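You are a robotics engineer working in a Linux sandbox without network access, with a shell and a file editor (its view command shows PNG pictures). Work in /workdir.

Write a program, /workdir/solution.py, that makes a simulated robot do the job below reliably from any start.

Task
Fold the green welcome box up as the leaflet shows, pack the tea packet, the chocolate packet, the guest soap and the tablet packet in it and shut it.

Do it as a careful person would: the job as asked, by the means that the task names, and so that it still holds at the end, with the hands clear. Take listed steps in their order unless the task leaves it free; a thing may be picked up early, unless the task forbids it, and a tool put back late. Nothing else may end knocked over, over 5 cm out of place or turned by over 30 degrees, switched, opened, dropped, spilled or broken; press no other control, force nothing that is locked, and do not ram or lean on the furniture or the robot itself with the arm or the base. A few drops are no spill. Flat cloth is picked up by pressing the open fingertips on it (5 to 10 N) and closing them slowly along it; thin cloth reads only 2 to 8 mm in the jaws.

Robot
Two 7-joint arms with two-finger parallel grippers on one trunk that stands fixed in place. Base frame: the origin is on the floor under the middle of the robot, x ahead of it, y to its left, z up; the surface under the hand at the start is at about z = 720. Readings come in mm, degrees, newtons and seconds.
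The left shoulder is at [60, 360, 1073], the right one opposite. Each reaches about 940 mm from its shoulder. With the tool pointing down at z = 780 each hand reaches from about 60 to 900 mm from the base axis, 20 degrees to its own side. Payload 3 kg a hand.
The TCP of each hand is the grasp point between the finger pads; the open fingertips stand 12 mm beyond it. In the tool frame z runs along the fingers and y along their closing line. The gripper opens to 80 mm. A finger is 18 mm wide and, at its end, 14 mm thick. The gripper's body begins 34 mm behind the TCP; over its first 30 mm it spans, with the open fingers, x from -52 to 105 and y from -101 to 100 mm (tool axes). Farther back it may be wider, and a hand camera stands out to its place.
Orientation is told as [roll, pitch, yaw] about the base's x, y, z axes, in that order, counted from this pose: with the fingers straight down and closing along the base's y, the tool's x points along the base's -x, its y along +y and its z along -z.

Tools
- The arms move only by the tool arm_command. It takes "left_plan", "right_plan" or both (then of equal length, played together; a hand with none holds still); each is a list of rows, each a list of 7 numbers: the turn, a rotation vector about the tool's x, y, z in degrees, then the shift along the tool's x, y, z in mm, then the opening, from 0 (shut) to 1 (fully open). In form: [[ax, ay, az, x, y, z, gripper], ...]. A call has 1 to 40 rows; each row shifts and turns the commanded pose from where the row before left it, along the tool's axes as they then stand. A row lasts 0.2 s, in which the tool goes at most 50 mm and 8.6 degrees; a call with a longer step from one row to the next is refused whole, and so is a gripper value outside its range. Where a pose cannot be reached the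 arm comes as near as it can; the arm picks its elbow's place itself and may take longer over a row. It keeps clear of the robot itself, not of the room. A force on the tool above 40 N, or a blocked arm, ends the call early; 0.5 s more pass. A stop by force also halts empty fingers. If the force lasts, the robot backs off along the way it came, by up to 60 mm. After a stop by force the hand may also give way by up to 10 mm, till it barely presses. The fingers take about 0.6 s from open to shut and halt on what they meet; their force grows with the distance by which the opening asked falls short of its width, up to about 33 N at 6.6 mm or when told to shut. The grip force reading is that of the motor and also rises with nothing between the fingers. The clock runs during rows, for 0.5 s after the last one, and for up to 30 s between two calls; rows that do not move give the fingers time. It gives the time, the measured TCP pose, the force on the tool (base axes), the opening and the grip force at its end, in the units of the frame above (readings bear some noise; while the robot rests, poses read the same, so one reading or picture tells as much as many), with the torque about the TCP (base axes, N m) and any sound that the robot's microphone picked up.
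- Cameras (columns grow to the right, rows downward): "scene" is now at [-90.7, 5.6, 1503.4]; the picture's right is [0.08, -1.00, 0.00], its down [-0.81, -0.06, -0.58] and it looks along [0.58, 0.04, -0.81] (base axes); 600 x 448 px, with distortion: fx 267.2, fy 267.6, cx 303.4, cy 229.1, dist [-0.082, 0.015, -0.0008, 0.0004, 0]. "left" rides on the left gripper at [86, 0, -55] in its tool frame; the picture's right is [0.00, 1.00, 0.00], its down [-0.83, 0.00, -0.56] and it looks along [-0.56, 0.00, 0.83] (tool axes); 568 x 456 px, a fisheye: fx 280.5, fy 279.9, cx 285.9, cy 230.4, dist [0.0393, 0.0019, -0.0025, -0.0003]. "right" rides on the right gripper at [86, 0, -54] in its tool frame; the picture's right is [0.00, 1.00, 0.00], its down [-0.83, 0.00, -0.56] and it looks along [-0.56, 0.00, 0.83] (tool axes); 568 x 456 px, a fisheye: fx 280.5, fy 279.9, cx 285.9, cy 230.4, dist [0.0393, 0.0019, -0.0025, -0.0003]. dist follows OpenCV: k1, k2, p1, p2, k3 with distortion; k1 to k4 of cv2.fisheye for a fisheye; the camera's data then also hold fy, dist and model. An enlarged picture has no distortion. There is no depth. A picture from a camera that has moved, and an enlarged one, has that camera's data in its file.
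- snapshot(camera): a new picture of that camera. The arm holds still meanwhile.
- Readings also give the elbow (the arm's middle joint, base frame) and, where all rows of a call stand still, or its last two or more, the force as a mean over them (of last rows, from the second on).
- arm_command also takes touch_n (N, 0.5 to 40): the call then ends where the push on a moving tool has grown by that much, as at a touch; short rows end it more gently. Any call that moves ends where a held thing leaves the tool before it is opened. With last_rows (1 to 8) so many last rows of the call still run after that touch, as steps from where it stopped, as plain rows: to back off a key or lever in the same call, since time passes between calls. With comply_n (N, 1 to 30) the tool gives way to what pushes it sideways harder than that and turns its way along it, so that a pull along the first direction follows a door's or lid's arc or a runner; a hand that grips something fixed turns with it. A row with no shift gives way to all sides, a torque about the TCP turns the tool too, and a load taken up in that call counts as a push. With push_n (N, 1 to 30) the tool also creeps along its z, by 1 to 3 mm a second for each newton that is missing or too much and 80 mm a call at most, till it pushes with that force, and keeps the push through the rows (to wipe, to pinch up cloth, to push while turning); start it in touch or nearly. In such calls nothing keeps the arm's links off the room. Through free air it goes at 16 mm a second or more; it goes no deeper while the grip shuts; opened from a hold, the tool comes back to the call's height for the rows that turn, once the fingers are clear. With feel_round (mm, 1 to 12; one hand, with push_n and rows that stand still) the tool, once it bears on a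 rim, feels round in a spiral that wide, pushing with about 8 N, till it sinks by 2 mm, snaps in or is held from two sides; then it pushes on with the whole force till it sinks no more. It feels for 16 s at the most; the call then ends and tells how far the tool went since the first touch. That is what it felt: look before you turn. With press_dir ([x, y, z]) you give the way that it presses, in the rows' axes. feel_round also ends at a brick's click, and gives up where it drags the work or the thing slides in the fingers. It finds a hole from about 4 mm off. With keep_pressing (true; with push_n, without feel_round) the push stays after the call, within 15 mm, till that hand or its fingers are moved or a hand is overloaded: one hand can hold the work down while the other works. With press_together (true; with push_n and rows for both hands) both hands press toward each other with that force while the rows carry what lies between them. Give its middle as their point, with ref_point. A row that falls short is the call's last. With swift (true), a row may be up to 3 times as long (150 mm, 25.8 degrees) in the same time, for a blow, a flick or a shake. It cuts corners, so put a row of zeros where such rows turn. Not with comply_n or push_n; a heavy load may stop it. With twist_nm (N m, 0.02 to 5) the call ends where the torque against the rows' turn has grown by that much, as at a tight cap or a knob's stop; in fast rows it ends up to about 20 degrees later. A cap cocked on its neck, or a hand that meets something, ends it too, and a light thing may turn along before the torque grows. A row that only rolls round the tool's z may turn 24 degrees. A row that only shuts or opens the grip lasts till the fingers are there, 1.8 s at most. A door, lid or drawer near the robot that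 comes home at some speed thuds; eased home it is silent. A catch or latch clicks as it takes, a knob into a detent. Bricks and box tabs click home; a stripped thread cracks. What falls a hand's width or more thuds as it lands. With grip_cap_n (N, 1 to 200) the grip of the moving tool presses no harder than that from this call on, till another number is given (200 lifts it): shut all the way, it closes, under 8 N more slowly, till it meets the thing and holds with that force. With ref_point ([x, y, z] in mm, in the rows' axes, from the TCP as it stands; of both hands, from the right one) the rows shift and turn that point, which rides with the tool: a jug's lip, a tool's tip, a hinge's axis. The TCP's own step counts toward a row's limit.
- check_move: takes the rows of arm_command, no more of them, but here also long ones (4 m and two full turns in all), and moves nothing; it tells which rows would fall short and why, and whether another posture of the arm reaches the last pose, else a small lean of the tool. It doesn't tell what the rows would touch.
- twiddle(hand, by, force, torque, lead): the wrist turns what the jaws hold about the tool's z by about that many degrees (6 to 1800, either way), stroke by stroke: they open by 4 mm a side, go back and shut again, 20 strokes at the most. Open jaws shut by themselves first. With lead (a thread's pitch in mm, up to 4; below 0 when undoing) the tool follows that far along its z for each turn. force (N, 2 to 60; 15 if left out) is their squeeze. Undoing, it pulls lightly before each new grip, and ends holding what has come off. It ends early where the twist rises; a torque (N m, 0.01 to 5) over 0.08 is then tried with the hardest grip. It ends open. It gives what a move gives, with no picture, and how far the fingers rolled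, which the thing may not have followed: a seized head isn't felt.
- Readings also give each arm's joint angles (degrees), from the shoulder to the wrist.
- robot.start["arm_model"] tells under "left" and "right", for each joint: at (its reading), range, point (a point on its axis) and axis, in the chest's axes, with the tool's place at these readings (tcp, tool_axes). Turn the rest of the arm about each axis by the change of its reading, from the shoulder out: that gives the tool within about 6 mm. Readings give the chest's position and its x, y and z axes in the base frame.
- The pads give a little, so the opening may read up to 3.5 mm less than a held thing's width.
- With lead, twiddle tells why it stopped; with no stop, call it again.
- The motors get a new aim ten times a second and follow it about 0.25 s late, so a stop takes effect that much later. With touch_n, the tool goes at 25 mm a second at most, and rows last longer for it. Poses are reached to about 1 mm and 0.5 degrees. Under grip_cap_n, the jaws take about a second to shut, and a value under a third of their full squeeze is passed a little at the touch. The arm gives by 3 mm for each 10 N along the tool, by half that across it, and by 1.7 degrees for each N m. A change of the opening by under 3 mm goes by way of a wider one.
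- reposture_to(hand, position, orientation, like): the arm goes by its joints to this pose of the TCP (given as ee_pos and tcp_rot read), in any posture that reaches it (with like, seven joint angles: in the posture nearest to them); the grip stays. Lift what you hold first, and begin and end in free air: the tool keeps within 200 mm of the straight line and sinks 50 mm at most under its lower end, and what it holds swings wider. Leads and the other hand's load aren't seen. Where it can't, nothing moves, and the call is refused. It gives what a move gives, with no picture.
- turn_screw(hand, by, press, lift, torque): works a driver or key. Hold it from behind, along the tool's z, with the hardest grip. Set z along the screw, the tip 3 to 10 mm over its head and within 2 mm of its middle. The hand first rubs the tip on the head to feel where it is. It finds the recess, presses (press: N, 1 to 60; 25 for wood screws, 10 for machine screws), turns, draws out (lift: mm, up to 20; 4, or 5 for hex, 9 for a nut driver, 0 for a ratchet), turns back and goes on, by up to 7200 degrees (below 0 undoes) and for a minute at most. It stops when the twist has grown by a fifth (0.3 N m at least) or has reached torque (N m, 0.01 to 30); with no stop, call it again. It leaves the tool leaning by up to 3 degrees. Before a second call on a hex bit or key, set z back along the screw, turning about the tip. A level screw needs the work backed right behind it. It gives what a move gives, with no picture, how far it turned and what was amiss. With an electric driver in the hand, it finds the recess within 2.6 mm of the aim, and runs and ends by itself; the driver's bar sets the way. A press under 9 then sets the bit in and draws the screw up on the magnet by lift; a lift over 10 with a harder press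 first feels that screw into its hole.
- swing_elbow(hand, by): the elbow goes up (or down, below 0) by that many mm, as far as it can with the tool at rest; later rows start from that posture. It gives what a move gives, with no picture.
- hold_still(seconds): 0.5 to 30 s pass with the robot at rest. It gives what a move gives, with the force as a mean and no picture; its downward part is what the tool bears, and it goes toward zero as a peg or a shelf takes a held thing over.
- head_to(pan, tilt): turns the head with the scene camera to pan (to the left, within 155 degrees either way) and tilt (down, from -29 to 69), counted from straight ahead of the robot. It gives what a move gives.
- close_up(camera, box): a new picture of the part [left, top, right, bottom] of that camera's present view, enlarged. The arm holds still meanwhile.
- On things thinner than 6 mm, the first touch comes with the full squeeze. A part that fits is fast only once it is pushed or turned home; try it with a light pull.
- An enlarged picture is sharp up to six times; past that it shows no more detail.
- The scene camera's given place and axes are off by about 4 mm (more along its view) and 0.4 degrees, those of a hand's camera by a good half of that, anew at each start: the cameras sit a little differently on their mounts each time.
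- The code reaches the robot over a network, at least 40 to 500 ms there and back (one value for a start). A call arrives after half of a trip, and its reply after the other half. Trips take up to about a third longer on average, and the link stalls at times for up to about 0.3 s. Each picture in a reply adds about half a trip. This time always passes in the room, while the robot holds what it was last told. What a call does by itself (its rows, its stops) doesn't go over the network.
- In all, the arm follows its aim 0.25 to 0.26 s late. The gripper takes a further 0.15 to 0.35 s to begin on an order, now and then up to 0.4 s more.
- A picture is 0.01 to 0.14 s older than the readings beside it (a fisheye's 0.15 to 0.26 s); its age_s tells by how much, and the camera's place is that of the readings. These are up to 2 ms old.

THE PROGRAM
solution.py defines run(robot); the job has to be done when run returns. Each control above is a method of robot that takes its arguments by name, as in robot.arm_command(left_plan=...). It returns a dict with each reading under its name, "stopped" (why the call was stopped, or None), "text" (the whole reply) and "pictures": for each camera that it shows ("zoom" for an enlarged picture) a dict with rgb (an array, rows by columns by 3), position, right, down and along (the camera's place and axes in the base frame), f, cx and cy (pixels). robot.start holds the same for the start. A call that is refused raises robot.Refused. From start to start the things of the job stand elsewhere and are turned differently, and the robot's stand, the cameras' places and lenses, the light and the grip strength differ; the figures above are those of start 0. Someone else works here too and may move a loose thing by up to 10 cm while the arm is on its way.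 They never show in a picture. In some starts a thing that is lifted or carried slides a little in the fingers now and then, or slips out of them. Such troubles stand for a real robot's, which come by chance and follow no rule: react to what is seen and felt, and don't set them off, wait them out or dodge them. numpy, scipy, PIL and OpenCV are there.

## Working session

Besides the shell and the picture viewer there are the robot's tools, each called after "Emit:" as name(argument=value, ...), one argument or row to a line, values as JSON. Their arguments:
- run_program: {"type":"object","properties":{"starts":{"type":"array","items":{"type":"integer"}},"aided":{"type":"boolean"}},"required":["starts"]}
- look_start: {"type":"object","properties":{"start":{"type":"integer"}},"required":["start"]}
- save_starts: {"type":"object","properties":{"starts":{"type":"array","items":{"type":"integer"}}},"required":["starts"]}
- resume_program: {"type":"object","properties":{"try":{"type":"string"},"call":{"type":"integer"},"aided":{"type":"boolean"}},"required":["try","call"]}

Start 0 reads:
t: 0.0
left_ee_pos: [477.6, 215.4, 1058.6]
left_tcp_rot: [0.0, 0.0, 0.0]
left_force: [0.0, 0.0, -0.7]
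left_wrist_torque: [-0.02, -0.02, -0.01]
left_grip_width: 79.9
left_finger_force: 0.0
left_joint angles: [10.1, -17.5, 8.6, 139.3, 3.0, 58.1, 16.7]
left_elbow: [43.2, 351.6, 1399.0]
right_ee_pos: [573.0, -228.4, 987.8]
right_tcp_rot: [0.0, 0.0, 0.0]
right_force: [0.7, -0.5, -0.1]
right_wrist_torque: [-0.04, 0.02, -0.03]
right_grip_width: 79.8
right_finger_force: 0.1
right_joint angles: [9.6, 2.8, 4.8, 128.2, -0.3, 49.0, 14.6]
right_elbow: [159.0, -336.6, 1385.3]
chest position: [0.1, 0.0, 1073.0]
chest axes: [[1.0, 0.0, 0.0], [0.0, 1.0, 0.0], [0.0, 0.0, 1.0]]
head pan, tilt: [4.3, 54.4]
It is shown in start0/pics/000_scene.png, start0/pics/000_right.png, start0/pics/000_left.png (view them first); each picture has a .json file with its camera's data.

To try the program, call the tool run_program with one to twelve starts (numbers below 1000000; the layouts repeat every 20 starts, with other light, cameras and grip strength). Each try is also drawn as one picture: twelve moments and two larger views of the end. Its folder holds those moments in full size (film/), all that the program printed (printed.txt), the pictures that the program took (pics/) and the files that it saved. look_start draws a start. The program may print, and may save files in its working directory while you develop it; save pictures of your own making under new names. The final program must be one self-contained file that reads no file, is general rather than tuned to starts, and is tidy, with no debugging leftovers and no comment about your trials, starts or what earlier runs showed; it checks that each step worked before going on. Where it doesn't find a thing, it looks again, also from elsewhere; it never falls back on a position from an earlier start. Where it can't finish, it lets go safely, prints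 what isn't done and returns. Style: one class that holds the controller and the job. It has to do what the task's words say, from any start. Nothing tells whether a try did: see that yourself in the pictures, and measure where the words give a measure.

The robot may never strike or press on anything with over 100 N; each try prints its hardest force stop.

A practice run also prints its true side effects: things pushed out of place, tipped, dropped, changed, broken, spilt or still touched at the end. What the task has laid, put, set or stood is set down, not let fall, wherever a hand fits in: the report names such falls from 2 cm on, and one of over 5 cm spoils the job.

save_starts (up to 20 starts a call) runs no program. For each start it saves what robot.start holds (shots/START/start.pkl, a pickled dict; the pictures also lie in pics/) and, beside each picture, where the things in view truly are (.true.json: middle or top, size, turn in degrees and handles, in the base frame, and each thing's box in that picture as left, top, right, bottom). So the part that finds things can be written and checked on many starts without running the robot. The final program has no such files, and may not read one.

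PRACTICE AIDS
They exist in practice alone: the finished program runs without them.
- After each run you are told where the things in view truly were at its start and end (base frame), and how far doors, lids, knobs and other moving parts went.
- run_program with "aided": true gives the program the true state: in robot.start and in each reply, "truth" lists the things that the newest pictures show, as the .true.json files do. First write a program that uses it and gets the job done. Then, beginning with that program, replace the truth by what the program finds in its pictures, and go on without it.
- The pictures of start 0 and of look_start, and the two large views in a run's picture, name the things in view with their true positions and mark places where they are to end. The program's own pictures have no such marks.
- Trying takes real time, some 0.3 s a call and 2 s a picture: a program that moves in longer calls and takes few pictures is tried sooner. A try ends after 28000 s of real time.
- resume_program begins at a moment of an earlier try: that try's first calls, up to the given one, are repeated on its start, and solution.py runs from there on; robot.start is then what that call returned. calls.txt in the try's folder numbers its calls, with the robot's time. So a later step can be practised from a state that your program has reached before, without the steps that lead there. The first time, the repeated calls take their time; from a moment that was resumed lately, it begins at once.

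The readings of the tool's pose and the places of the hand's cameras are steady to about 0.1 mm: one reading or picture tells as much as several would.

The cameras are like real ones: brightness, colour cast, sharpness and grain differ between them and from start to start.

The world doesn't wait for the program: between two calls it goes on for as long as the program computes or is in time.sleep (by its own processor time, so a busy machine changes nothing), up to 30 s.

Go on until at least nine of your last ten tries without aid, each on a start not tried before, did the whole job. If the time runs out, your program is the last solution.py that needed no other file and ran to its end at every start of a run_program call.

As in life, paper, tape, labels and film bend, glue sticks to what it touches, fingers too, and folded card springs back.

```bash
cd /workdir; ls -laR . | head -50; for f in start0/pics/*.json; do echo $f; cat $f; echo; done; nproc; free -g; python3 -V; pip list 2>/dev/null
```

```text
.:
total 16
drwxr-xr-x  4 agent agent 4096 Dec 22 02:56 .
drwxr-xr-x 22 root  root  4096 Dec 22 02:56 ..
drwxr-xr-x  2 agent agent 4096 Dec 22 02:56 pics
drwxr-xr-x  3 agent agent 4096 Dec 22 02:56 start0

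./pics:
total 8
drwxr-xr-x 2 agent agent 4096 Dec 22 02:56 .
drwxr-xr-x 4 agent agent 4096 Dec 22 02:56 ..

./start0:
total 12
drwxr-xr-x 3 agent agent 4096 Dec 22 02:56 .
drwxr-xr-x 4 agent agent 4096 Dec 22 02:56 ..
drwxr-xr-x 2 agent agent 4096 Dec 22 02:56 pics

./start0/pics:
total 1052
drwxr-xr-x 2 agent agent   4096 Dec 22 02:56 .
drwxr-xr-x 3 agent agent   4096 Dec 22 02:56 ..
-rw-r--r-- 1 agent agent    271 Jan  1  1970 000_left.json
-rw-r--r-- 1 agent agent 349534 Jan  1  1970 000_left.png
-rw-r--r-- 1 agent agent    271 Jan  1  1970 000_right.json
-rw-r--r-- 1 agent agent 331037 Jan  1  1970 000_right.png
-rw-r--r-- 1 agent agent    269 Jan  1  1970 000_scene.json
-rw-r--r-- 1 agent agent 368647 Jan  1  1970 000_scene.png
start0/pics/000_left.json
{"position": [392.1, 215.4, 1113.7], "right": [-0.0017, 1.0, -0.0006], "down": [0.8269, 0.0018, 0.5625], "along": [0.5625, 0.0005, -0.8269], "f": 280.5, "cx": 285.9, "cy": 230.4, "fy": 279.9, "dist": [0.0393, 0.0019, -0.0025, -0.0003], "model": "fisheye", "age_s": 0.244}
start0/pics/000_right.json
{"position": [487.7, -229.0, 1042.2], "right": [-0.0017, 1.0, -0.0005], "down": [0.8266, 0.0017, 0.5628], "along": [0.5628, 0.0005, -0.8266], "f": 280.5, "cx": 285.9, "cy": 230.4, "fy": 279.9, "dist": [0.0393, 0.0019, -0.0025, -0.0003], "model": "fisheye", "age_s": 0.24}
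start0/pics/000_scene.json
{"position": [-90.7, 5.6, 1503.4], "right": [0.0754, -0.9972, 0.0], "down": [-0.8104, -0.0613, -0.5827], "along": [0.581, 0.044, -0.8127], "f": 267.2, "cx": 303.4, "cy": 229.1, "fy": 267.6, "dist": [-0.082, 0.015, -0.0008, 0.0004, 0], "model": "radial", "age_s": 0.033}
2
               total        used        free      shared  buff/cache   available
Mem:               3           0           3           0           0           3
Swap:              0           0           0
Python 3.13.15
```

View /workdir/start0/pics/000_scene.png

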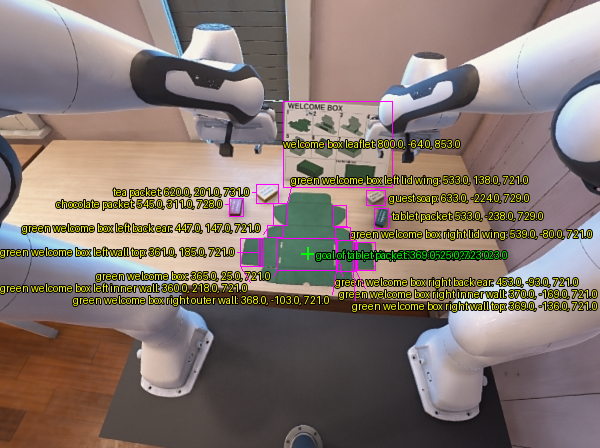

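View /workdir/start0/pics/000_right.png

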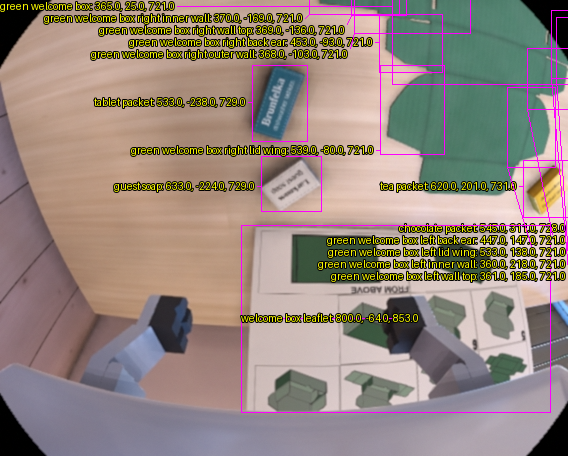

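View /workdir/start0/pics/000_left.png

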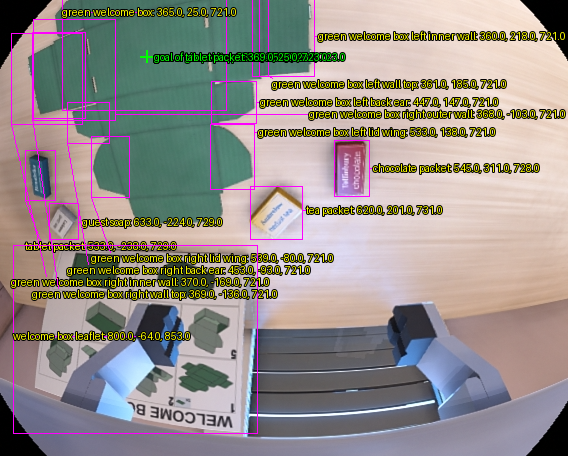

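Emit:
save_starts(
  starts=[0,1,2,3,4,5,6,7,8,9,10,11,12,13,14,15,16,17,18,19],
)

```text
shots/0: start.pkl, pics/000_scene.true.json, pics/000_right.true.json, pics/000_left.true.json
shots/1: start.pkl, pics/000_scene.true.json, pics/000_right.true.json, pics/000_left.true.json
shots/2: start.pkl, pics/000_scene.true.json, pics/000_right.true.json, pics/000_left.true.json
shots/3: start.pkl, pics/000_scene.true.json, pics/000_right.true.json, pics/000_left.true.json
shots/4: start.pkl, pics/000_scene.true.json, pics/000_right.true.json, pics/000_left.true.json
shots/5: start.pkl, pics/000_scene.true.json, pics/000_right.true.json, pics/000_left.true.json
shots/6: start.pkl, pics/000_scene.true.json, pics/000_right.true.json, pics/000_left.true.json
shots/7: start.pkl, pics/000_scene.true.json, pics/000_right.true.json, pics/000_left.true.json
shots/8: start.pkl, pics/000_scene.true.json, pics/000_right.true.json, pics/000_left.true.json
shots/9: start.pkl, pics/000_scene.true.json, pics/000_right.true.json, pics/000_left.true.json
shots/10: start.pkl, pics/000_scene.true.json, pics/000_right.true.json, pics/000_left.true.json
shots/11: start.pkl, pics/000_scene.true.json, pics/000_right.true.json, pics/000_left.true.json
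shots/12: start.pkl, pics/000_scene.true.json, pics/000_right.true.json, pics/000_left.true.json
shots/13: start.pkl, pics/000_scene.true.json, pics/000_right.true.json, pics/000_left.true.json
shots/14: start.pkl, pics/000_scene.true.json, pics/000_right.true.json, pics/000_left.true.json
shots/15: start.pkl, pics/000_scene.true.json, pics/000_right.true.json, pics/000_left.true.json
shots/16: start.pkl, pics/000_scene.true.json, pics/000_right.true.json, pics/000_left.true.json
shots/17: start.pkl, pics/000_scene.true.json, pics/000_right.true.json, pics/000_left.true.json
shots/18: start.pkl, pics/000_scene.true.json, pics/000_right.true.json, pics/000_left.true.json
shots/19: start.pkl, pics/000_scene.true.json, pics/000_right.true.json, pics/000_left.true.json
```

```bash
cd /workdir; ls shots shots/0 shots/0/pics; cat shots/0/pics/*scene*.true.json; python3 -c "
import pickle
d=pickle.load(open('shots/0/start.pkl','rb'))
for k,v in d.items():
    if k!='pictures': print(k,v)
print({k:{kk:(vv if kk!='rgb' else vv.shape) for kk,vv in v.items()} for k,v in d['pictures'].items()})
"; python3 -c "import cv2,scipy,numpy,PIL;print(cv2.__version__,scipy.__version__,numpy.__version__,PIL.__version__)"; python3 -c "import matplotlib" ; python3 -c "import mujoco"
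```

```text
shots:
0
1
10
11
12
13
14
15
16
17
18
19
2
3
4
5
6
7
8
9

shots/0:
pics
start.pkl

shots/0/pics:
000_left.json
000_left.png
000_left.true.json
000_right.json
000_right.png
000_right.true.json
000_scene.json
000_scene.png
000_scene.true.json
{"time_s": 0.0, "things": [{"name": "green welcome box", "centre": [365.0, 25.0, 721.0], "size": [196.0, 113.0, 3.0], "yaw": -89.0, "tilt": 0, "foot_top_z": [720.0, 723.0], "box": [277, 238, 337, 270]}, {"name": "tea packet", "centre": [620.0, 201.0, 731.0], "size": [70.0, 50.0, 22.0], "yaw": 140.0, "tilt": 0, "foot_top_z": [720.0, 742.0], "box": [256, 184, 278, 203]}, {"name": "green welcome box inside", "top": [369.0, 25.0, 723.0], "size": [152.0, 86.0], "yaw": -89.0}, {"name": "chocolate packet", "centre": [545.0, 311.0, 728.0], "size": [80.0, 42.0, 17.0], "yaw": -176.0, "tilt": 0, "foot_top_z": [720.0, 737.0], "box": [229, 198, 243, 216]}, {"name": "guest soap", "centre": [633.0, -224.0, 729.0], "size": [62.0, 40.0, 19.0], "yaw": -53.0, "tilt": 0, "foot_top_z": [720.0, 739.0], "box": [366, 190, 385, 205]}, {"name": "tablet packet", "centre": [533.0, -238.0, 729.0], "size": [78.0, 34.0, 18.0], "yaw": 161.0, "tilt": 0, "foot_top_z": [720.0, 738.0], "box": [374, 208, 388, 228]}, {"name": "green welcome box right lid wing", "centre": [539.0, -80.0, 721.0], "handles": [[551.0, -100.0, 721.0]], "moves": "turns", "axis": [-1.0, -0.03, 0.0], "pivot": [536.0, -58.0, 721.0], "now": 0.0, "shut_open": [90.0, 0.0], "box": [333, 205, 346, 226]}, {"name": "green welcome box right back ear", "centre": [453.0, -93.0, 721.0], "handles": [[449.0, -113.0, 721.0]], "moves": "turns", "axis": [-1.0, -0.03, 0.0], "pivot": [454.0, -68.0, 721.0], "now": 0.0, "shut_open": [90.0, 0.0], "box": [335, 227, 350, 240]}, {"name": "welcome box leaflet",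 "centre": [800.0, -64.0, 853.0], "size": [420.0, 193.0, 265.0], "yaw": -91.0, "tilt": 0, "foot_top_z": [720.0, 985.0], "box": [283, 101, 392, 187]}, {"name": "green welcome box right inner wall", "centre": [370.0, -169.0, 721.0], "handles": [[371.0, -190.0, 721.0]], "moves": "turns", "axis": [-1.0, -0.03, 0.0], "pivot": [369.0, -140.0, 721.0], "now": 0.0, "shut_open": [90.0, 0.0], "box": [355, 242, 375, 270]}, {"name": "green welcome box left back ear", "centre": [447.0, 147.0, 721.0], "handles": [[442.0, 166.0, 721.0]], "moves": "turns", "axis": [1.0, 0.03, 0.0], "pivot": [449.0, 122.0, 721.0], "now": 0.0, "shut_open": [90.0, 0.0], "box": [267, 225, 282, 237]}, {"name": "green welcome box right wall top", "centre": [369.0, -136.0, 721.0], "moves": "turns", "axis": [-1.0, -0.03, 0.0], "pivot": [369.0, -133.0, 721.0], "now": 0.0, "shut_open": [90.0, 0.0], "box": [353, 242, 357, 270]}, {"name": "green welcome box left lid wing", "centre": [533.0, 138.0, 721.0], "handles": [[545.0, 158.0, 721.0]], "moves": "turns", "axis": [1.0, 0.03, 0.0], "pivot": [532.0, 116.0, 721.0], "now": 0.0, "shut_open": [90.0, 0.0], "box": [273, 203, 287, 225]}, {"name": "green welcome box left inner wall", "centre": [360.0, 218.0, 721.0], "handles": [[360.0, 239.0, 721.0]], "moves": "turns", "axis": [1.0, 0.03, 0.0], "pivot": [361.0, 189.0, 721.0], "now": 0.0, "shut_open": [90.0, 0.0], "box": [240, 238, 261, 266]}, {"name": "green welcome box left wall top", "centre": [361.0, 185.0, 721.0], "moves": "turns", "axis": [1.0, 0.03, 0.0], "pivot": [361.0, 182.0, 721.0], "now": 0.0, "shut_open": [90.0, 0.0], "box": [258, 238, 263, 266]}, {"name": "green welcome box right outer wall", "centre": [368.0, -103.0, 721.0], "moves": "turns", "axis": [-1.0, -0.03, 0.0], "pivot": [368.0, -74.0, 721.0], "now":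 -0.0, "shut_open": [90.0, 0.0], "box": [336, 240, 356, 271]}]}stopped None
text t: 0.0
left_ee_pos: [477.6, 215.4, 1058.6]
left_tcp_rot: [0.0, 0.0, 0.0]
left_force: [0.0, 0.0, -0.7]
left_wrist_torque: [-0.02, -0.02, -0.01]
left_grip_width: 79.9
left_finger_force: 0.0
left_joint angles: [10.1, -17.5, 8.6, 139.3, 3.0, 58.1, 16.7]
left_elbow: [43.2, 351.6, 1399.0]
right_ee_pos: [573.0, -228.4, 987.8]
right_tcp_rot: [0.0, 0.0, 0.0]
right_force: [0.7, -0.5, -0.1]
right_wrist_torque: [-0.04, 0.02, -0.03]
right_grip_width: 79.8
right_finger_force: 0.1
right_joint angles: [9.6, 2.8, 4.8, 128.2, -0.3, 49.0, 14.6]
right_elbow: [159.0, -336.6, 1385.3]
chest position: [0.1, 0.0, 1073.0]
chest axes: [[1.0, 0.0, 0.0], [0.0, 1.0, 0.0], [0.0, 0.0, 1.0]]
head pan, tilt: [4.3, 54.4]
t 0.0
left_ee_pos [477.6, 215.4, 1058.6]
left_tcp_rot [0.0, 0.0, 0.0]
left_force [0.0, 0.0, -0.7]
left_wrist_torque [-0.02, -0.02, -0.01]
left_grip_width 79.9
left_finger_force 0.0
left_joint angles [10.1, -17.5, 8.6, 139.3, 3.0, 58.1, 16.7]
left_elbow [43.2, 351.6, 1399.0]
right_ee_pos [573.0, -228.4, 987.8]
right_tcp_rot [0.0, 0.0, 0.0]
right_force [0.7, -0.5, -0.1]
right_wrist_torque [-0.04, 0.02, -0.03]
right_grip_width 79.8
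right_finger_force 0.1
right_joint angles [9.6, 2.8, 4.8, 128.2, -0.3, 49.0, 14.6]
right_elbow [159.0, -336.6, 1385.3]
chest position [0.1, 0.0, 1073.0]
chest axes [[1.0, 0.0, 0.0], [0.0, 1.0, 0.0], [0.0, 0.0, 1.0]]
head pan, tilt [4.3, 54.4]
arm_model {'left': {'at': [10.1, -17.53, 8.56, 139.33, 3.03, 58.05, 16.67], 'range': [[-164.0, 164.0], [-99.0, 99.0], [-164.0, 164.0], [6.0, 174.0], [-164.0, 164.0], [-33.0, 179.0], [-209.0, 119.0]], 'point': [[60.0, 360.0, 0.0], [60.0, 360.0, 0.0], [-33.7, 376.7, 301.3], [40.8, 351.0, 325.9], [393.4, 240.8, 192.6], [393.4, 240.8, 192.6], [477.7, 215.6, 85.6]], 'axis': [[0.0, 0.0, -1.0], [0.1754, 0.9845, 0.0], [0.2965, -0.0528, -0.9536], [0.3132, 0.9486, 0.0448], [-0.8129, 0.2434, 0.5292], [0.2868, 0.958, -0.0001], [0.0001, 0.0001, 1.0]], 'slides': [False, False, False, False, False, False, False], 'tcp': [477.7, 215.6, -14.4], 'tool_axes': [[-1.0, -0.0001, 0.0001], [-0.0001, 1.0, -0.0001], [-0.0001, -0.0001, -1.0]]}, 'right': {'at': [9.59, 2.8, 4.83, 128.25, -0.32, 48.95, 14.62], 'range': [[-164.0, 164.0], [-99.0, 99.0], [-164.0, 164.0], [6.0, 174.0], [-164.0, 164.0], [-33.0, 179.0], [-209.0, 119.0]], 'point': [[60.0, -360.0, 0.0], [60.0, -360.0, 0.0], [75.2, -357.4, 315.6], [155.0, -336.9, 311.6], [487.8, -250.6, 121.7], [487.8, -250.6, 121.7], [573.0, -228.4, 14.7]], 'axis': [[0.0, 0.0, 1.0], [-0.1665, 0.986, 0.0], [0.0482, 0.0081, 0.9988], [-0.2489, 0.9685, 0.0041], [0.7298, 0.1904, -0.6566], [-0.2524, 0.9676, 0.0], [0.0001, 0.0, -1.0]], 'slides': [False, False, False, False, False, False, False], 'tcp': [573.0, -228.4, -85.3], 'tool_axes': [[-1.0, 0.0, -0.0001], [0.0, 1.0, 0.0], [0.0001, 0.0, -1.0]]}}
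{'scene': {'position': array([ -90.7,    5.6, 1503.4]), 'right': array([ 0.0754, -0.9972,  0.    ]), 'down': array([-0.8104, -0.0613, -0.5827]), 'along': array([ 0.581 ,  0.044 , -0.8127]), 'f': 267.2, 'cx': 303.4, 'cy': 229.1, 'fy': 267.6, 'dist': array([-0.082 ,  0.015 , -0.0008,  0.0004,  0.    ]), 'model': 'radial', 'age_s': 0.033, 'rgb': (448, 600, 3)}, 'right': {'position': array([ 487.7, -229. , 1042.2]), 'right': array([-1.7e-03,  1.0e+00, -5.0e-04]), 'down': array([0.8266, 0.0017, 0.5628]), 'along': array([ 5.628e-01,  5.000e-04, -8.266e-01]), 'f': 280.5, 'cx': 285.9, 'cy': 230.4, 'fy': 279.9, 'dist': array([ 0.0393,  0.0019, -0.0025, -0.0003]), 'model': 'fisheye', 'age_s': 0.24, 'rgb': (456, 568, 3)}, 'left': {'position': array([ 392.1,  215.4, 1113.7]), 'right': array([-1.7e-03,  1.0e+00, -6.0e-04]), 'down': array([0.8269, 0.0018, 0.5625]), 'along': array([ 5.625e-01,  5.000e-04, -8.269e-01]), 'f': 280.5, 'cx': 285.9, 'cy': 230.4, 'fy': 279.9, 'dist': array([ 0.0393,  0.0019, -0.0025, -0.0003]), 'model': 'fisheye', 'age_s': 0.244, 'rgb': (456, 568, 3)}}
4.12.0 1.16.1 2.3.5 12.3.0Traceback (most recent call last):
  File "<string>", line 1, in <module>
    import matplotlib
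ModuleNotFoundError: No module named 'matplotlib'
```

View /workdir/all.png

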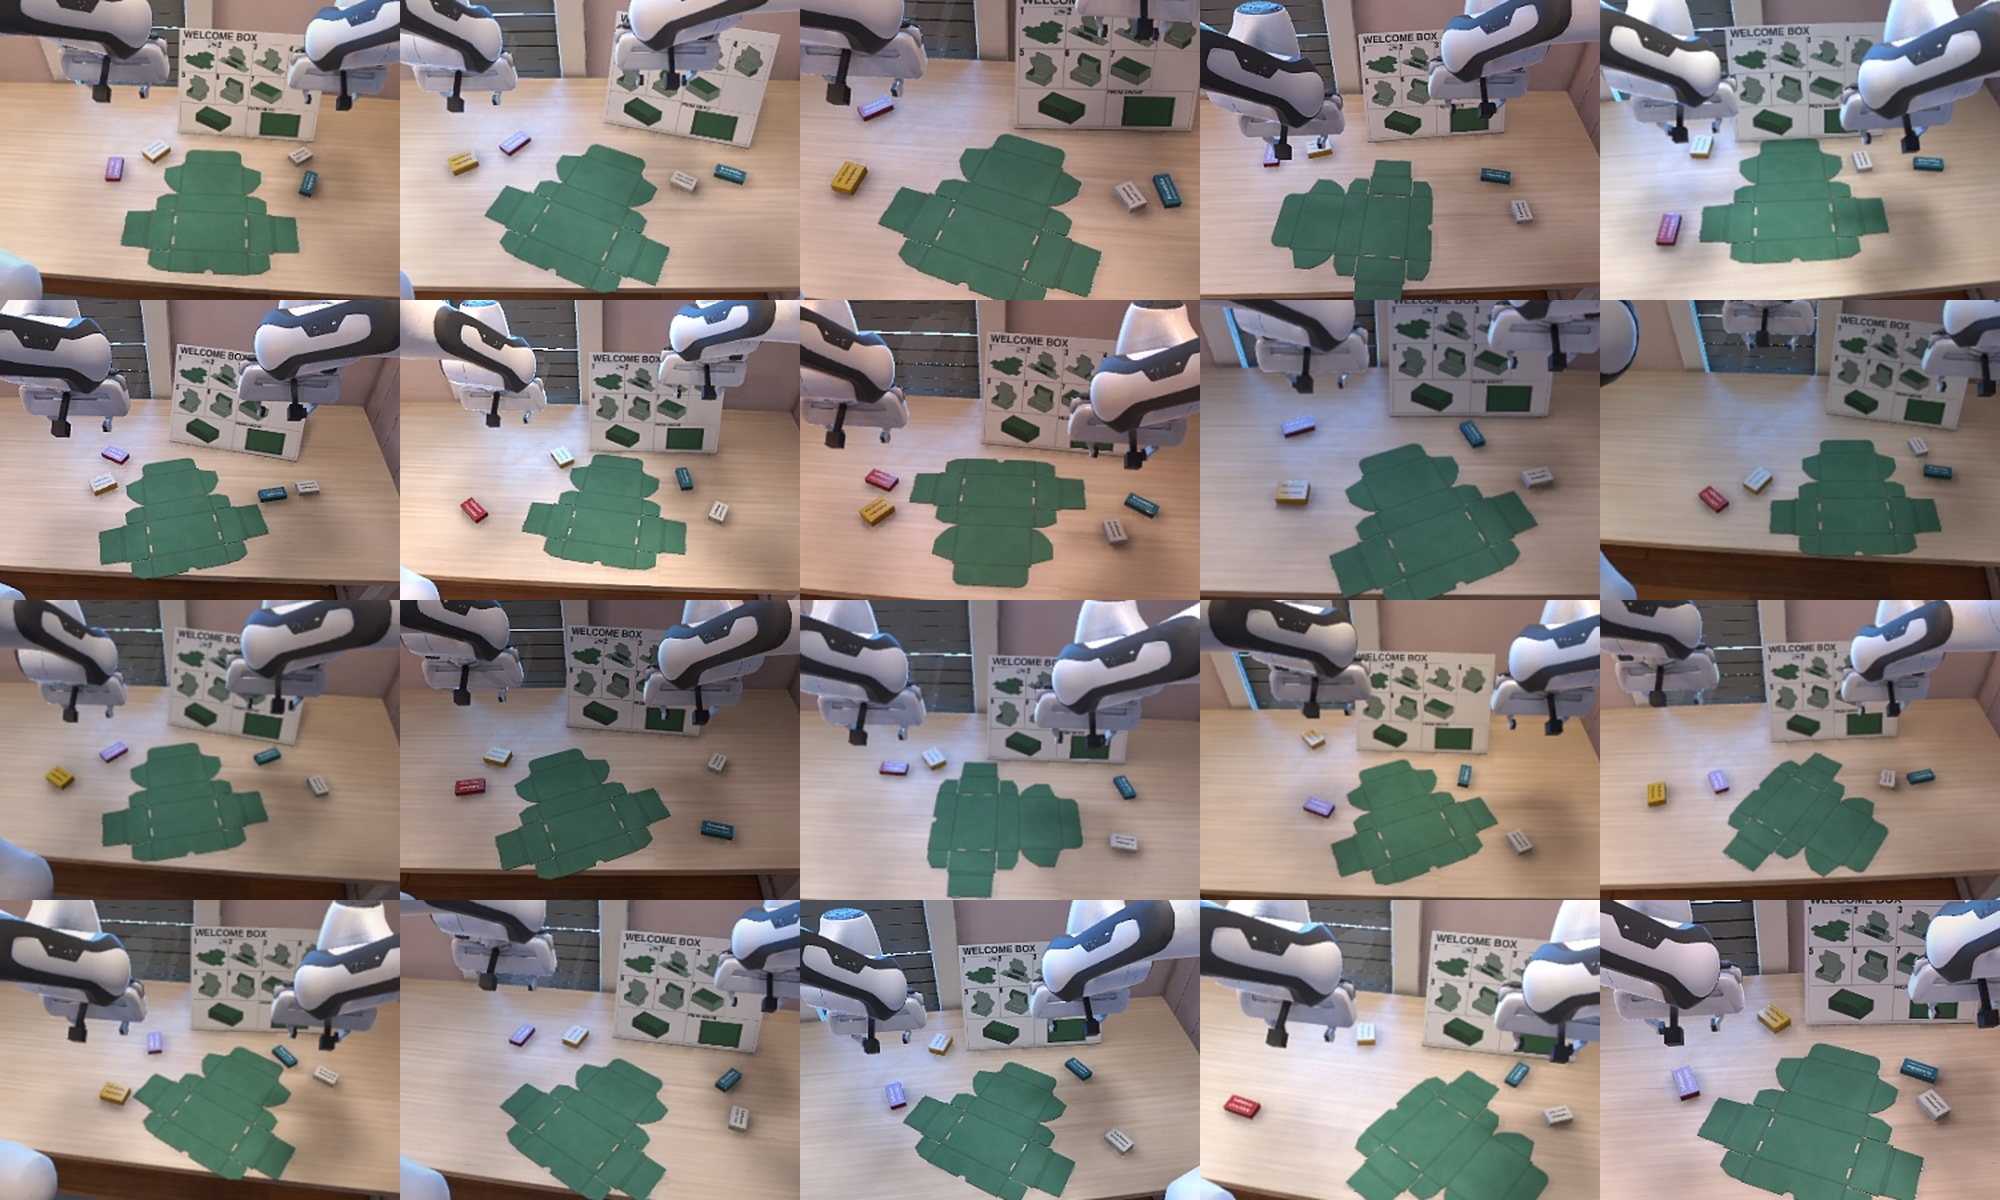

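```bash
cd /workdir; cat > solution.py <<'E'
import numpy as np
from PIL import Image
def run(robot):
    def save(r,n,k='zoom'):
        Image.fromarray(r['pictures'][k]['rgb']).save(n+'.png'); print(n,{a:b for a,b in r['pictures'][k].items() if a!='rgb'})
    print(robot.start.get('truth'))
    print([a for a in dir(robot) if not a.startswith('_')])
    r=robot.arm_command(left_plan=[[0,0,0,0,40,0,1]]*5,right_plan=[[0,0,0,0,-40,-10,1]]*5)
    print(r['text']); print(r.keys(), r['pictures'].keys())
    r=robot.close_up(camera='scene',box=[278,95,398,190]); save(r,'leaf')
    print(r['text'])
    r=robot.close_up(camera='scene',box=[230,185,390,295]); save(r,'blank')
    r=robot.close_up(camera='scene',box=[283,100,338,140]); save(r,'leaf1')
    r=robot.close_up(camera='scene',box=[335,100,395,145]); save(r,'leaf2')
    r=robot.close_up(camera='scene',box=[283,130,365,165]); save(r,'leaf3')
    r=robot.arm_command(right_plan=[[0,0,0,15,40,0,1]]*9)
    r=robot.arm_command(right_plan=[[0,5,0,0,0,0,1]]*4)
    print(r['text'])
    r=robot.snapshot(camera='right'); save(r,'rr','right')
    r=robot.close_up(camera='right',box=[130,130,440,380]); save(r,'leaf4')
    print(r['text'])
E
```

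```text
(no output)
```

Emit:
run_program(
  starts=[0],
  aided=true,
)

```text
start 0: the program ran to its end; ended at 8 s after 10 calls; force stops 0; side effects: none; picture: runs/002_start0/film.png
truly, at the start (base frame, mm): green welcome box middle [365.0, 25.0, 721.0], turned -89.0 degrees; tea packet middle [620.0, 201.0, 731.0], turned 140.0 degrees; green welcome box inside top [369.0, 25.0, 723.0], turned -89.0 degrees; chocolate packet middle [545.0, 311.0, 728.0], turned -176.0 degrees; guest soap middle [633.0, -224.0, 729.0], turned -53.0 degrees; tablet packet middle [533.0, -238.0, 729.0], turned 161.0 degrees; green welcome box right lid wing middle [539.0, -80.0, 721.0], turned to 0.0 degrees (shut 90.0, open 0.0); green welcome box right back ear middle [453.0, -93.0, 721.0], turned to 0.0 degrees (shut 90.0, open 0.0); welcome box leaflet middle [800.0, -64.0, 853.0], turned -91.0 degrees; green welcome box right inner wall middle [370.0, -169.0, 721.0], turned to 0.0 degrees (shut 90.0, open 0.0); green welcome box left back ear middle [447.0, 147.0, 721.0], turned to 0.0 degrees (shut 90.0, open 0.0); green welcome box right wall top middle [369.0, -136.0, 721.0], turned to 0.0 degrees (shut 90.0, open 0.0); green welcome box left lid wing middle [533.0, 138.0, 721.0], turned to 0.0 degrees (shut 90.0, open 0.0); green welcome box left inner wall middle [360.0, 218.0, 721.0], turned to 0.0 degrees (shut 90.0, open 0.0); green welcome box left wall top middle [361.0, 185.0, 721.0], turned to 0.0 degrees (shut 90.0, open 0.0); green welcome box right outer wall middle [368.0, -103.0, 721.0], turned to -0.0 degrees (shut 90.0, open 0.0)
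truly, at the end (base frame, mm): green welcome box middle [365.0, 25.0, 721.0], turned -89.0 degrees; tea packet middle [620.0, 201.0, 731.0], turned 140.0 degrees; green welcome box inside top [369.0, 25.0, 723.0], turned -89.0 degrees; chocolate packet middle [545.0, 311.0, 728.0], turned -176.0 degrees; guest soap middle [633.0, -224.0, 729.0], turned -53.0 degrees; tablet packet middle [533.0, -238.0, 729.0], turned 161.0 degrees; green welcome box right back ear middle [453.0, -93.0, 721.0], turned to 0.0 degrees (shut 90.0, open 0.0); green welcome box right outer wall middle [368.0, -103.0, 721.0], turned to -0.0 degrees (shut 90.0, open 0.0); green welcome box back wall middle [451.0, 27.0, 721.0], turned to -0.0 degrees (shut 90.0, open 0.0); green welcome box right wall top middle [369.0, -136.0, 721.0], turned to 0.0 degrees (shut 90.0, open 0.0); green welcome box right lid wing middle [539.0, -80.0, 721.0], turned to 0.0 degrees (shut 90.0, open 0.0); green welcome box right inner wall middle [370.0, -169.0, 721.0], turned to 0.0 degrees (shut 90.0, open 0.0); green welcome box lid middle [536.0, 29.0, 721.0], turned to -0.0 degrees (shut 90.0, open 0.0); green welcome box right front ear middle [284.0, -97.0, 721.0], turned to -0.0 degrees (shut 90.0, open 0.0); green welcome box front wall middle [279.0, 22.0, 721.0], turned to 0.0 degrees (shut 90.0, open 0.0); green welcome box tuck flap middle [616.0, 31.0, 721.0], turned to -0.0 degrees (shut 90.0, open 0.0)
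truly, parts that move: green welcome box right lid wing turns from 90 (shut) to 0 (open) degrees: 0 at the start, 0 to 0 on the way, 0 at the end; green welcome box right back ear turns from 90 (shut) to 0 (open) degrees: 0 at the start, 0 to 0 on the way, 0 at the end; green welcome box right inner wall turns from 90 (shut) to 0 (open) degrees: 0 at the start, 0 to 0 on the way, 0 at the end; green welcome box left back ear turns from 90 (shut) to 0 (open) degrees: 0 at the start, 0 to 0 on the way, 0 at the end; green welcome box right wall top turns from 90 (shut) to 0 (open) degrees: 0 at the start, 0 to 0 on the way, 0 at the end; green welcome box left lid wing turns from 90 (shut) to 0 (open) degrees: 0 at the start, 0 to 0 on the way, 0 at the end; green welcome box left inner wall turns from 90 (shut) to 0 (open) degrees: 0 at the start, 0 to 0 on the way, 0 at the end; green welcome box left wall top turns from 90 (shut) to 0 (open) degrees: 0 at the start, 0 to 0 on the way, 0 at the end
.5827]), 'along': array([ 0.581 ,  0.0439, -0.8127]), 'f': 1209.3, 'cx': 138.4, 'cy': 623.8, 'age_s': 0.035}
4.53 times; it has an f, cx and cy of its own
blank {'position': array([ -90.7,    5.6, 1503.4]), 'right': array([ 0.0754, -0.9972,  0.    ]), 'down': array([-0.8104, -0.0613, -0.5827]), 'along': array([ 0.581 ,  0.0439, -0.8127]), 'f': 989.0, 'cx': 274.9, 'cy': 182.0, 'age_s': 0.035}
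leaf1 {'position': array([ -90.7,    5.6, 1503.4]), 'right': array([ 0.0754, -0.9972,  0.    ]), 'down': array([-0.8104, -0.0613, -0.5827]), 'along': array([ 0.581 ,  0.0439, -0.8127]), 'f': 2857.0, 'cx': 222.8, 'cy': 1405.1, 'age_s': 0.035}
leaf2 {'position': array([ -90.7,    5.6, 1503.4]), 'right': array([ 0.0754, -0.9972,  0.    ]), 'down': array([-0.8104, -0.0613, -0.5827]), 'along': array([ 0.581 ,  0.044 , -0.8127]), 'f': 2499.9, 'cx': -289.6, 'cy': 1238.9, 'age_s': 0.045}
leaf3 {'position': array([ -90.7,    5.6, 1503.4]), 'right': array([ 0.0754, -0.9972,  0.    ]), 'down': array([-0.8104, -0.0613, -0.5827]), 'along': array([ 0.581 ,  0.044 , -0.8127]), 'f': 1928.9, 'cx': 149.1, 'cy': 817.6, 'age_s': 0.021}
t: 7.1
left_ee_pos: [477.1, 414.9, 1058.9]
left_tcp_rot: [0.0, 0.0, 0.0]
left_force: [-0.2, 0.7, -0.1]
left_wrist_torque: [0.03, 0.0, -0.02]
left_grip_width: 79.9
left_finger_force: 0.0
left_joint angles: [-0.3, -21.4, -6.9, 142.9, -2.9, 58.4, -5.1]
left_elbow: [17.9, 370.4, 1397.0]
right_ee_pos: [438.0, -68.5, 1037.5]
right_tcp_rot: [0.0, 20.1, 0.2]
right_force: [0.4, -0.2, -0.6]
right_wrist_torque: [0.0, -0.02, 0.0]
right_grip_width: 79.8
right_finger_force: 0.1
right_joint angles: [16.3, -0.2, 17.1, 121.7, 11.3, 75.8, 28.8]
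right_elbow: [126.5, -311.7, 1389.1]
right joints allow a turn about the tool's z of: [90.0, -230.0]
chest position: [0.3, -0.1, 1073.0]
chest axes: [[1.0, 0.0, -0.0002], [0.0, 1.0, 0.0001], [0.0002, -0.0001, 1.0]]
head pan, tilt: [4.3, 54.4]
rr {'position': array([ 376.8,  -69.3, 1118.6]), 'right': array([-0.0043,  1.    , -0.    ]), 'down': array([0.97  , 0.0042, 0.2434]), 'along': array([ 0.2434,  0.001 , -0.97  ]), 'f': 280.5, 'cx': 285.9, 'cy': 230.4, 'fy': 279.9, 'dist': array([ 0.0393,  0.0019, -0.0025, -0.0003]), 'model': 'fisheye', 'age_s': 0.253}
leaf4 {'position': array([ 376.8,  -69.2, 1118.6]), 'right': array([-0.0042,  1.    , -0.    ]), 'down': array([0.9699, 0.0041, 0.2438]), 'along': array([ 0.2438,  0.001 , -0.9699]), 'f': 422.5, 'cx': 285.7, 'cy': 233.5, 'age_s': 0.233}
1.51 times; it has an f, cx and cy of its own
```

```bash
cd /workdir; ls -R runs/002_start0; head -c 5000 runs/002_start0/printed.txt; cat runs/002_start0/calls.txt; cd runs/002_start0; python3 - <<'E'
from PIL import Image
import glob
ims=[Image.open(n+'.png') for n in ['leaf','blank','leaf1','leaf2','leaf3','leaf4']]
W=Image.new('RGB',(1800,920))
for i,im in enumerate(ims): W.paste(im,(i%3*600,i//3*460))
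W.save('/workdir/all.png')
E
```

```text
runs/002_start0:
blank.png
calls.txt
film
film.png
leaf.png
leaf1.png
leaf2.png
leaf3.png
leaf4.png
pics
printed.txt
rr.png
solution.py

runs/002_start0/film:
00_0s.png
01_0s.png
02_0s.png
03_6s.png
04_6s.png
05_6s.png
06_6s.png
07_6s.png
08_6s.png
09_8s.png
10_8s.png
11_8s.png

runs/002_start0/pics:
000_left.json
000_left.png
000_right.json
000_right.png
000_scene.json
000_scene.png
002_zoom.json
002_zoom.png
003_zoom.json
003_zoom.png
004_zoom.json
004_zoom.png
005_zoom.json
005_zoom.png
006_zoom.json
006_zoom.png
010_right.json
010_right.png
011_zoom.json
011_zoom.png
[{'name': 'green welcome box', 'centre': [365.0, 25.0, 721.0], 'size': [196.0, 113.0, 3.0], 'yaw': -89.0, 'tilt': 0, 'foot_top_z': [720.0, 723.0]}, {'name': 'tea packet', 'centre': [620.0, 201.0, 731.0], 'size': [70.0, 50.0, 22.0], 'yaw': 140.0, 'tilt': 0, 'foot_top_z': [720.0, 742.0]}, {'name': 'green welcome box inside', 'top': [369.0, 25.0, 723.0], 'size': [152.0, 86.0], 'yaw': -89.0}, {'name': 'chocolate packet', 'centre': [545.0, 311.0, 728.0], 'size': [80.0, 42.0, 17.0], 'yaw': -176.0, 'tilt': 0, 'foot_top_z': [720.0, 737.0]}, {'name': 'guest soap', 'centre': [633.0, -224.0, 729.0], 'size': [62.0, 40.0, 19.0], 'yaw': -53.0, 'tilt': 0, 'foot_top_z': [720.0, 739.0]}, {'name': 'tablet packet', 'centre': [533.0, -238.0, 729.0], 'size': [78.0, 34.0, 18.0], 'yaw': 161.0, 'tilt': 0, 'foot_top_z': [720.0, 738.0]}, {'name': 'green welcome box right lid wing', 'centre': [539.0, -80.0, 721.0], 'handles': [[551.0, -100.0, 721.0]], 'moves': 'turns', 'axis': [-1.0, -0.03, 0.0], 'pivot': [536.0, -58.0, 721.0], 'now': 0.0, 'shut_open': [90.0, 0.0]}, {'name': 'green welcome box right back ear', 'centre': [453.0, -93.0, 721.0], 'handles': [[449.0, -113.0, 721.0]], 'moves': 'turns',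 'axis': [-1.0, -0.03, 0.0], 'pivot': [454.0, -68.0, 721.0], 'now': 0.0, 'shut_open': [90.0, 0.0]}, {'name': 'welcome box leaflet', 'centre': [800.0, -64.0, 853.0], 'size': [420.0, 193.0, 265.0], 'yaw': -91.0, 'tilt': 0, 'foot_top_z': [720.0, 985.0]}, {'name': 'green welcome box right inner wall', 'centre': [370.0, -169.0, 721.0], 'handles': [[371.0, -190.0, 721.0]], 'moves': 'turns', 'axis': [-1.0, -0.03, 0.0], 'pivot': [369.0, -140.0, 721.0], 'now': 0.0, 'shut_open': [90.0, 0.0]}, {'name': 'green welcome box left back ear', 'centre': [447.0, 147.0, 721.0], 'handles': [[442.0, 166.0, 721.0]], 'moves': 'turns', 'axis': [1.0, 0.03, 0.0], 'pivot': [449.0, 122.0, 721.0], 'now': 0.0, 'shut_open': [90.0, 0.0]}, {'name': 'green welcome box right wall top', 'centre': [369.0, -136.0, 721.0], 'moves': 'turns', 'axis': [-1.0, -0.03, 0.0], 'pivot': [369.0, -133.0, 721.0], 'now': 0.0, 'shut_open': [90.0, 0.0]}, {'name': 'green welcome box left lid wing', 'centre': [533.0, 138.0, 721.0], 'handles': [[545.0, 158.0, 721.0]], 'moves': 'turns', 'axis': [1.0, 0.03, 0.0], 'pivot': [532.0, 116.0, 721.0], 'now': 0.0, 'shut_open': [90.0, 0.0]}, {'name': 'green welcome box left inner wall', 'centre': [360.0, 218.0, 721.0], 'handles': [[360.0, 239.0, 721.0]], 'moves': 'turns', 'axis': [1.0, 0.03, 0.0], 'pivot': [361.0, 189.0, 721.0], 'now': 0.0, 'shut_open': [90.0, 0.0]}, {'name': 'green welcome box left wall top', 'centre': [361.0, 185.0, 721.0], 'moves': 'turns', 'axis': [1.0, 0.03, 0.0], 'pivot': [361.0, 182.0, 721.0], 'now': 0.0, 'shut_open': [90.0, 0.0]}, {'name': 'green welcome box right outer wall', 'centre': [368.0, -103.0, 721.0], 'moves': 'turns', 'axis': [-1.0, -0.03, 0.0], 'pivot': [368.0, -74.0, 721.0], 'now': -0.0, 'shut_open': [90.0, 0.0]}]
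['Refused', 'start']
t: 1.8
left_ee_pos: [476.7, 415.5, 1059.0]
left_tcp_rot: [-0.1, 0.0, 0.0]
left_force: [-0.2, -0.1, 0.7]
left_wrist_torque: [0.0, 0.03, 0.01]
left_grip_width: 79.9
left_finger_force: 0.1
left_joint angles: [-0.3, -21.4, -7.0, 142.9, -2.9, 58.4, -5.3]
left_elbow: [17.9, 370.4, 1397.0]
right_ee_pos: [572.6, -428.3, 1034.8]
right_tcp_rot: [0.1, 0.0, 0.0]
right_force: [1.2, -0.8, 0.6]
right_wrist_torque: [0.0, -0.01, 0.01]
right_grip_width: 79.8
right_finger_force: 0.0
right_joint angles: [-1.4, -2.9, -6.1, 127.6, -0.3, 55.3, -7.4]
right_elbow: [126.4, -371.0, 1394.3]
left joints allow a turn about the tool's z of: [250.0, -130.0]
right joints allow a turn about the tool's z of: [120.0, -200.0]
chest position: [0.1, -0.1, 1073.0]
chest axes: [[1.0, 0.0, 0.0], [0.0, 1.0, 0.0001], [0.0, -0.0001, 1.0]]
head pan, tilt: [4.3, 54.4]
dict_keys(['stopped', 'text', 't', 'left_ee_pos', 'left_tcp_rot', 'left_force', 'left_wrist_torque', 'left_grip_width', 'left_finger_force', 'left_joint angles', 'left_elbow', 'right_ee_pos', 'right_tcp_rot', 'right_force', 'right_wrist_torque', 'right_grip_width', 'right_finger_force', 'right_joint angles', 'right_elbow', "left joints allow a turn about the tool's z of", "right joints allow a turn about the tool's z of", 'chest position', 'chest axes', 'head pan, tilt', 'truth', 'pictures']) dict_keys([])
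leaf {'position': array([ -90.7,    5.6, 1503.4]), 'right': array([ 0.0754, -0.9972,  0.    ]), 'down': array([-0.8104, -0.0613, -0.5827]), 'along': array([ 0.581 ,  0.0439, -0.8127]), 'f': 1209.3, 'cx': 138.4, 'cy': 623.8, 'age_s': 0.035}
4.53 times; it has an f, cx and cy of its own
blank {'position': array([ -90.7,    5.6, 1503.4]), 'right': array([ 0.0754, -0.9972,  0.    ]), 'down': array([-0.8104, -0.0613, -0.5827]), 'along': array([ 0.581 ,  0.0439, -0.8127]), 'f': 989.0, 'cx': 274.9, 'cy': 182.0, 'age_s': 0.035}
leaf1 {'position': array([ -90.7,    5.6, 1503.4]), 'right': array([ 0.0754, -0.9972,  0.    ]), 'down': array([-0.8104, -0.0613, -0.5827]), 'along': array([1 1.8 s arm_command
2 1.9 s close_up
3 2.2 s close_up
4 2.5 s close_up
5 2.8 s close_up
6 3.1 s close_up
7 5.7 s arm_command
8 7.1 s arm_command
9 7.2 s snapshot
10 7.5 s close_up
```

View /workdir/all.png

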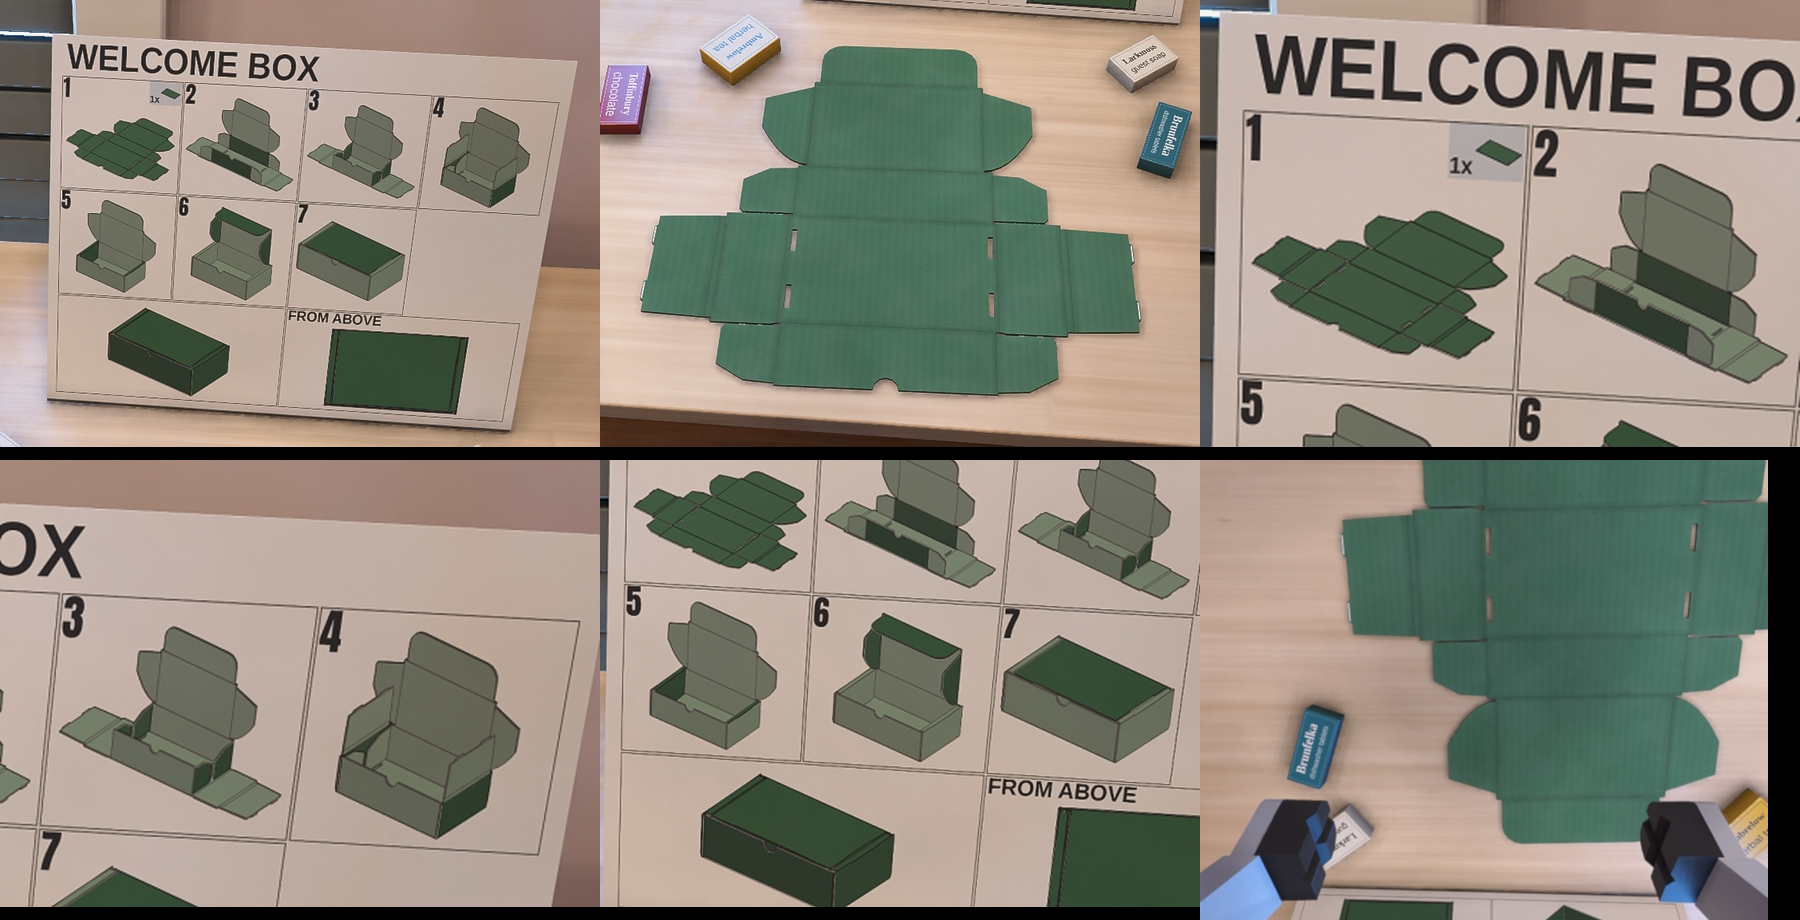

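View /workdir/runs/002_start0/film.png

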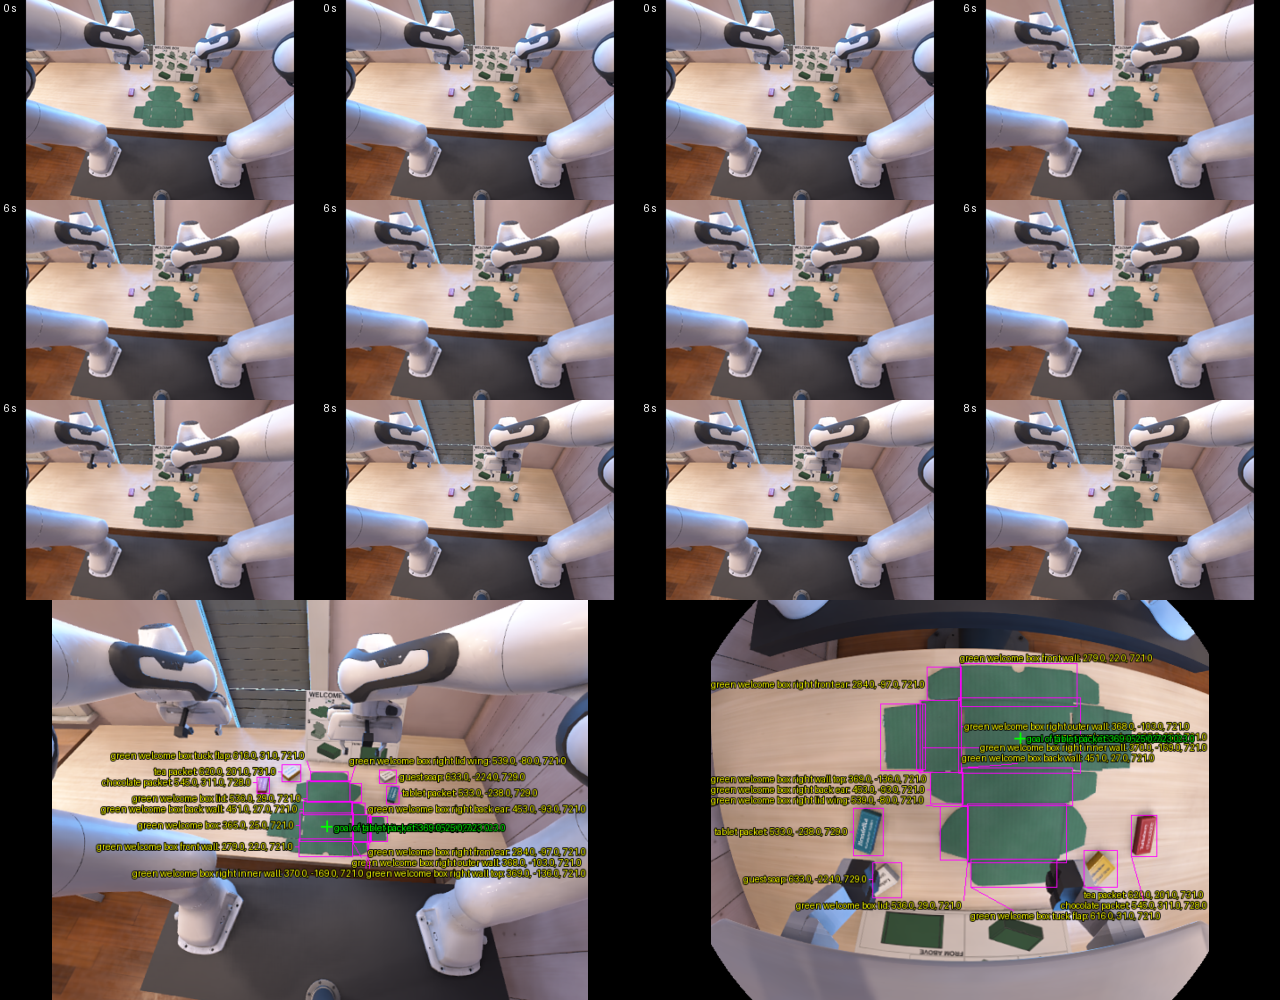

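```bash
cd /workdir; python3 -c "
from PIL import Image
print(Image.open('runs/002_start0/film/09_8s.png').size, Image.open('runs/002_start0/film.png').size)"
```

```text
(640, 400) (1280, 1000)
```

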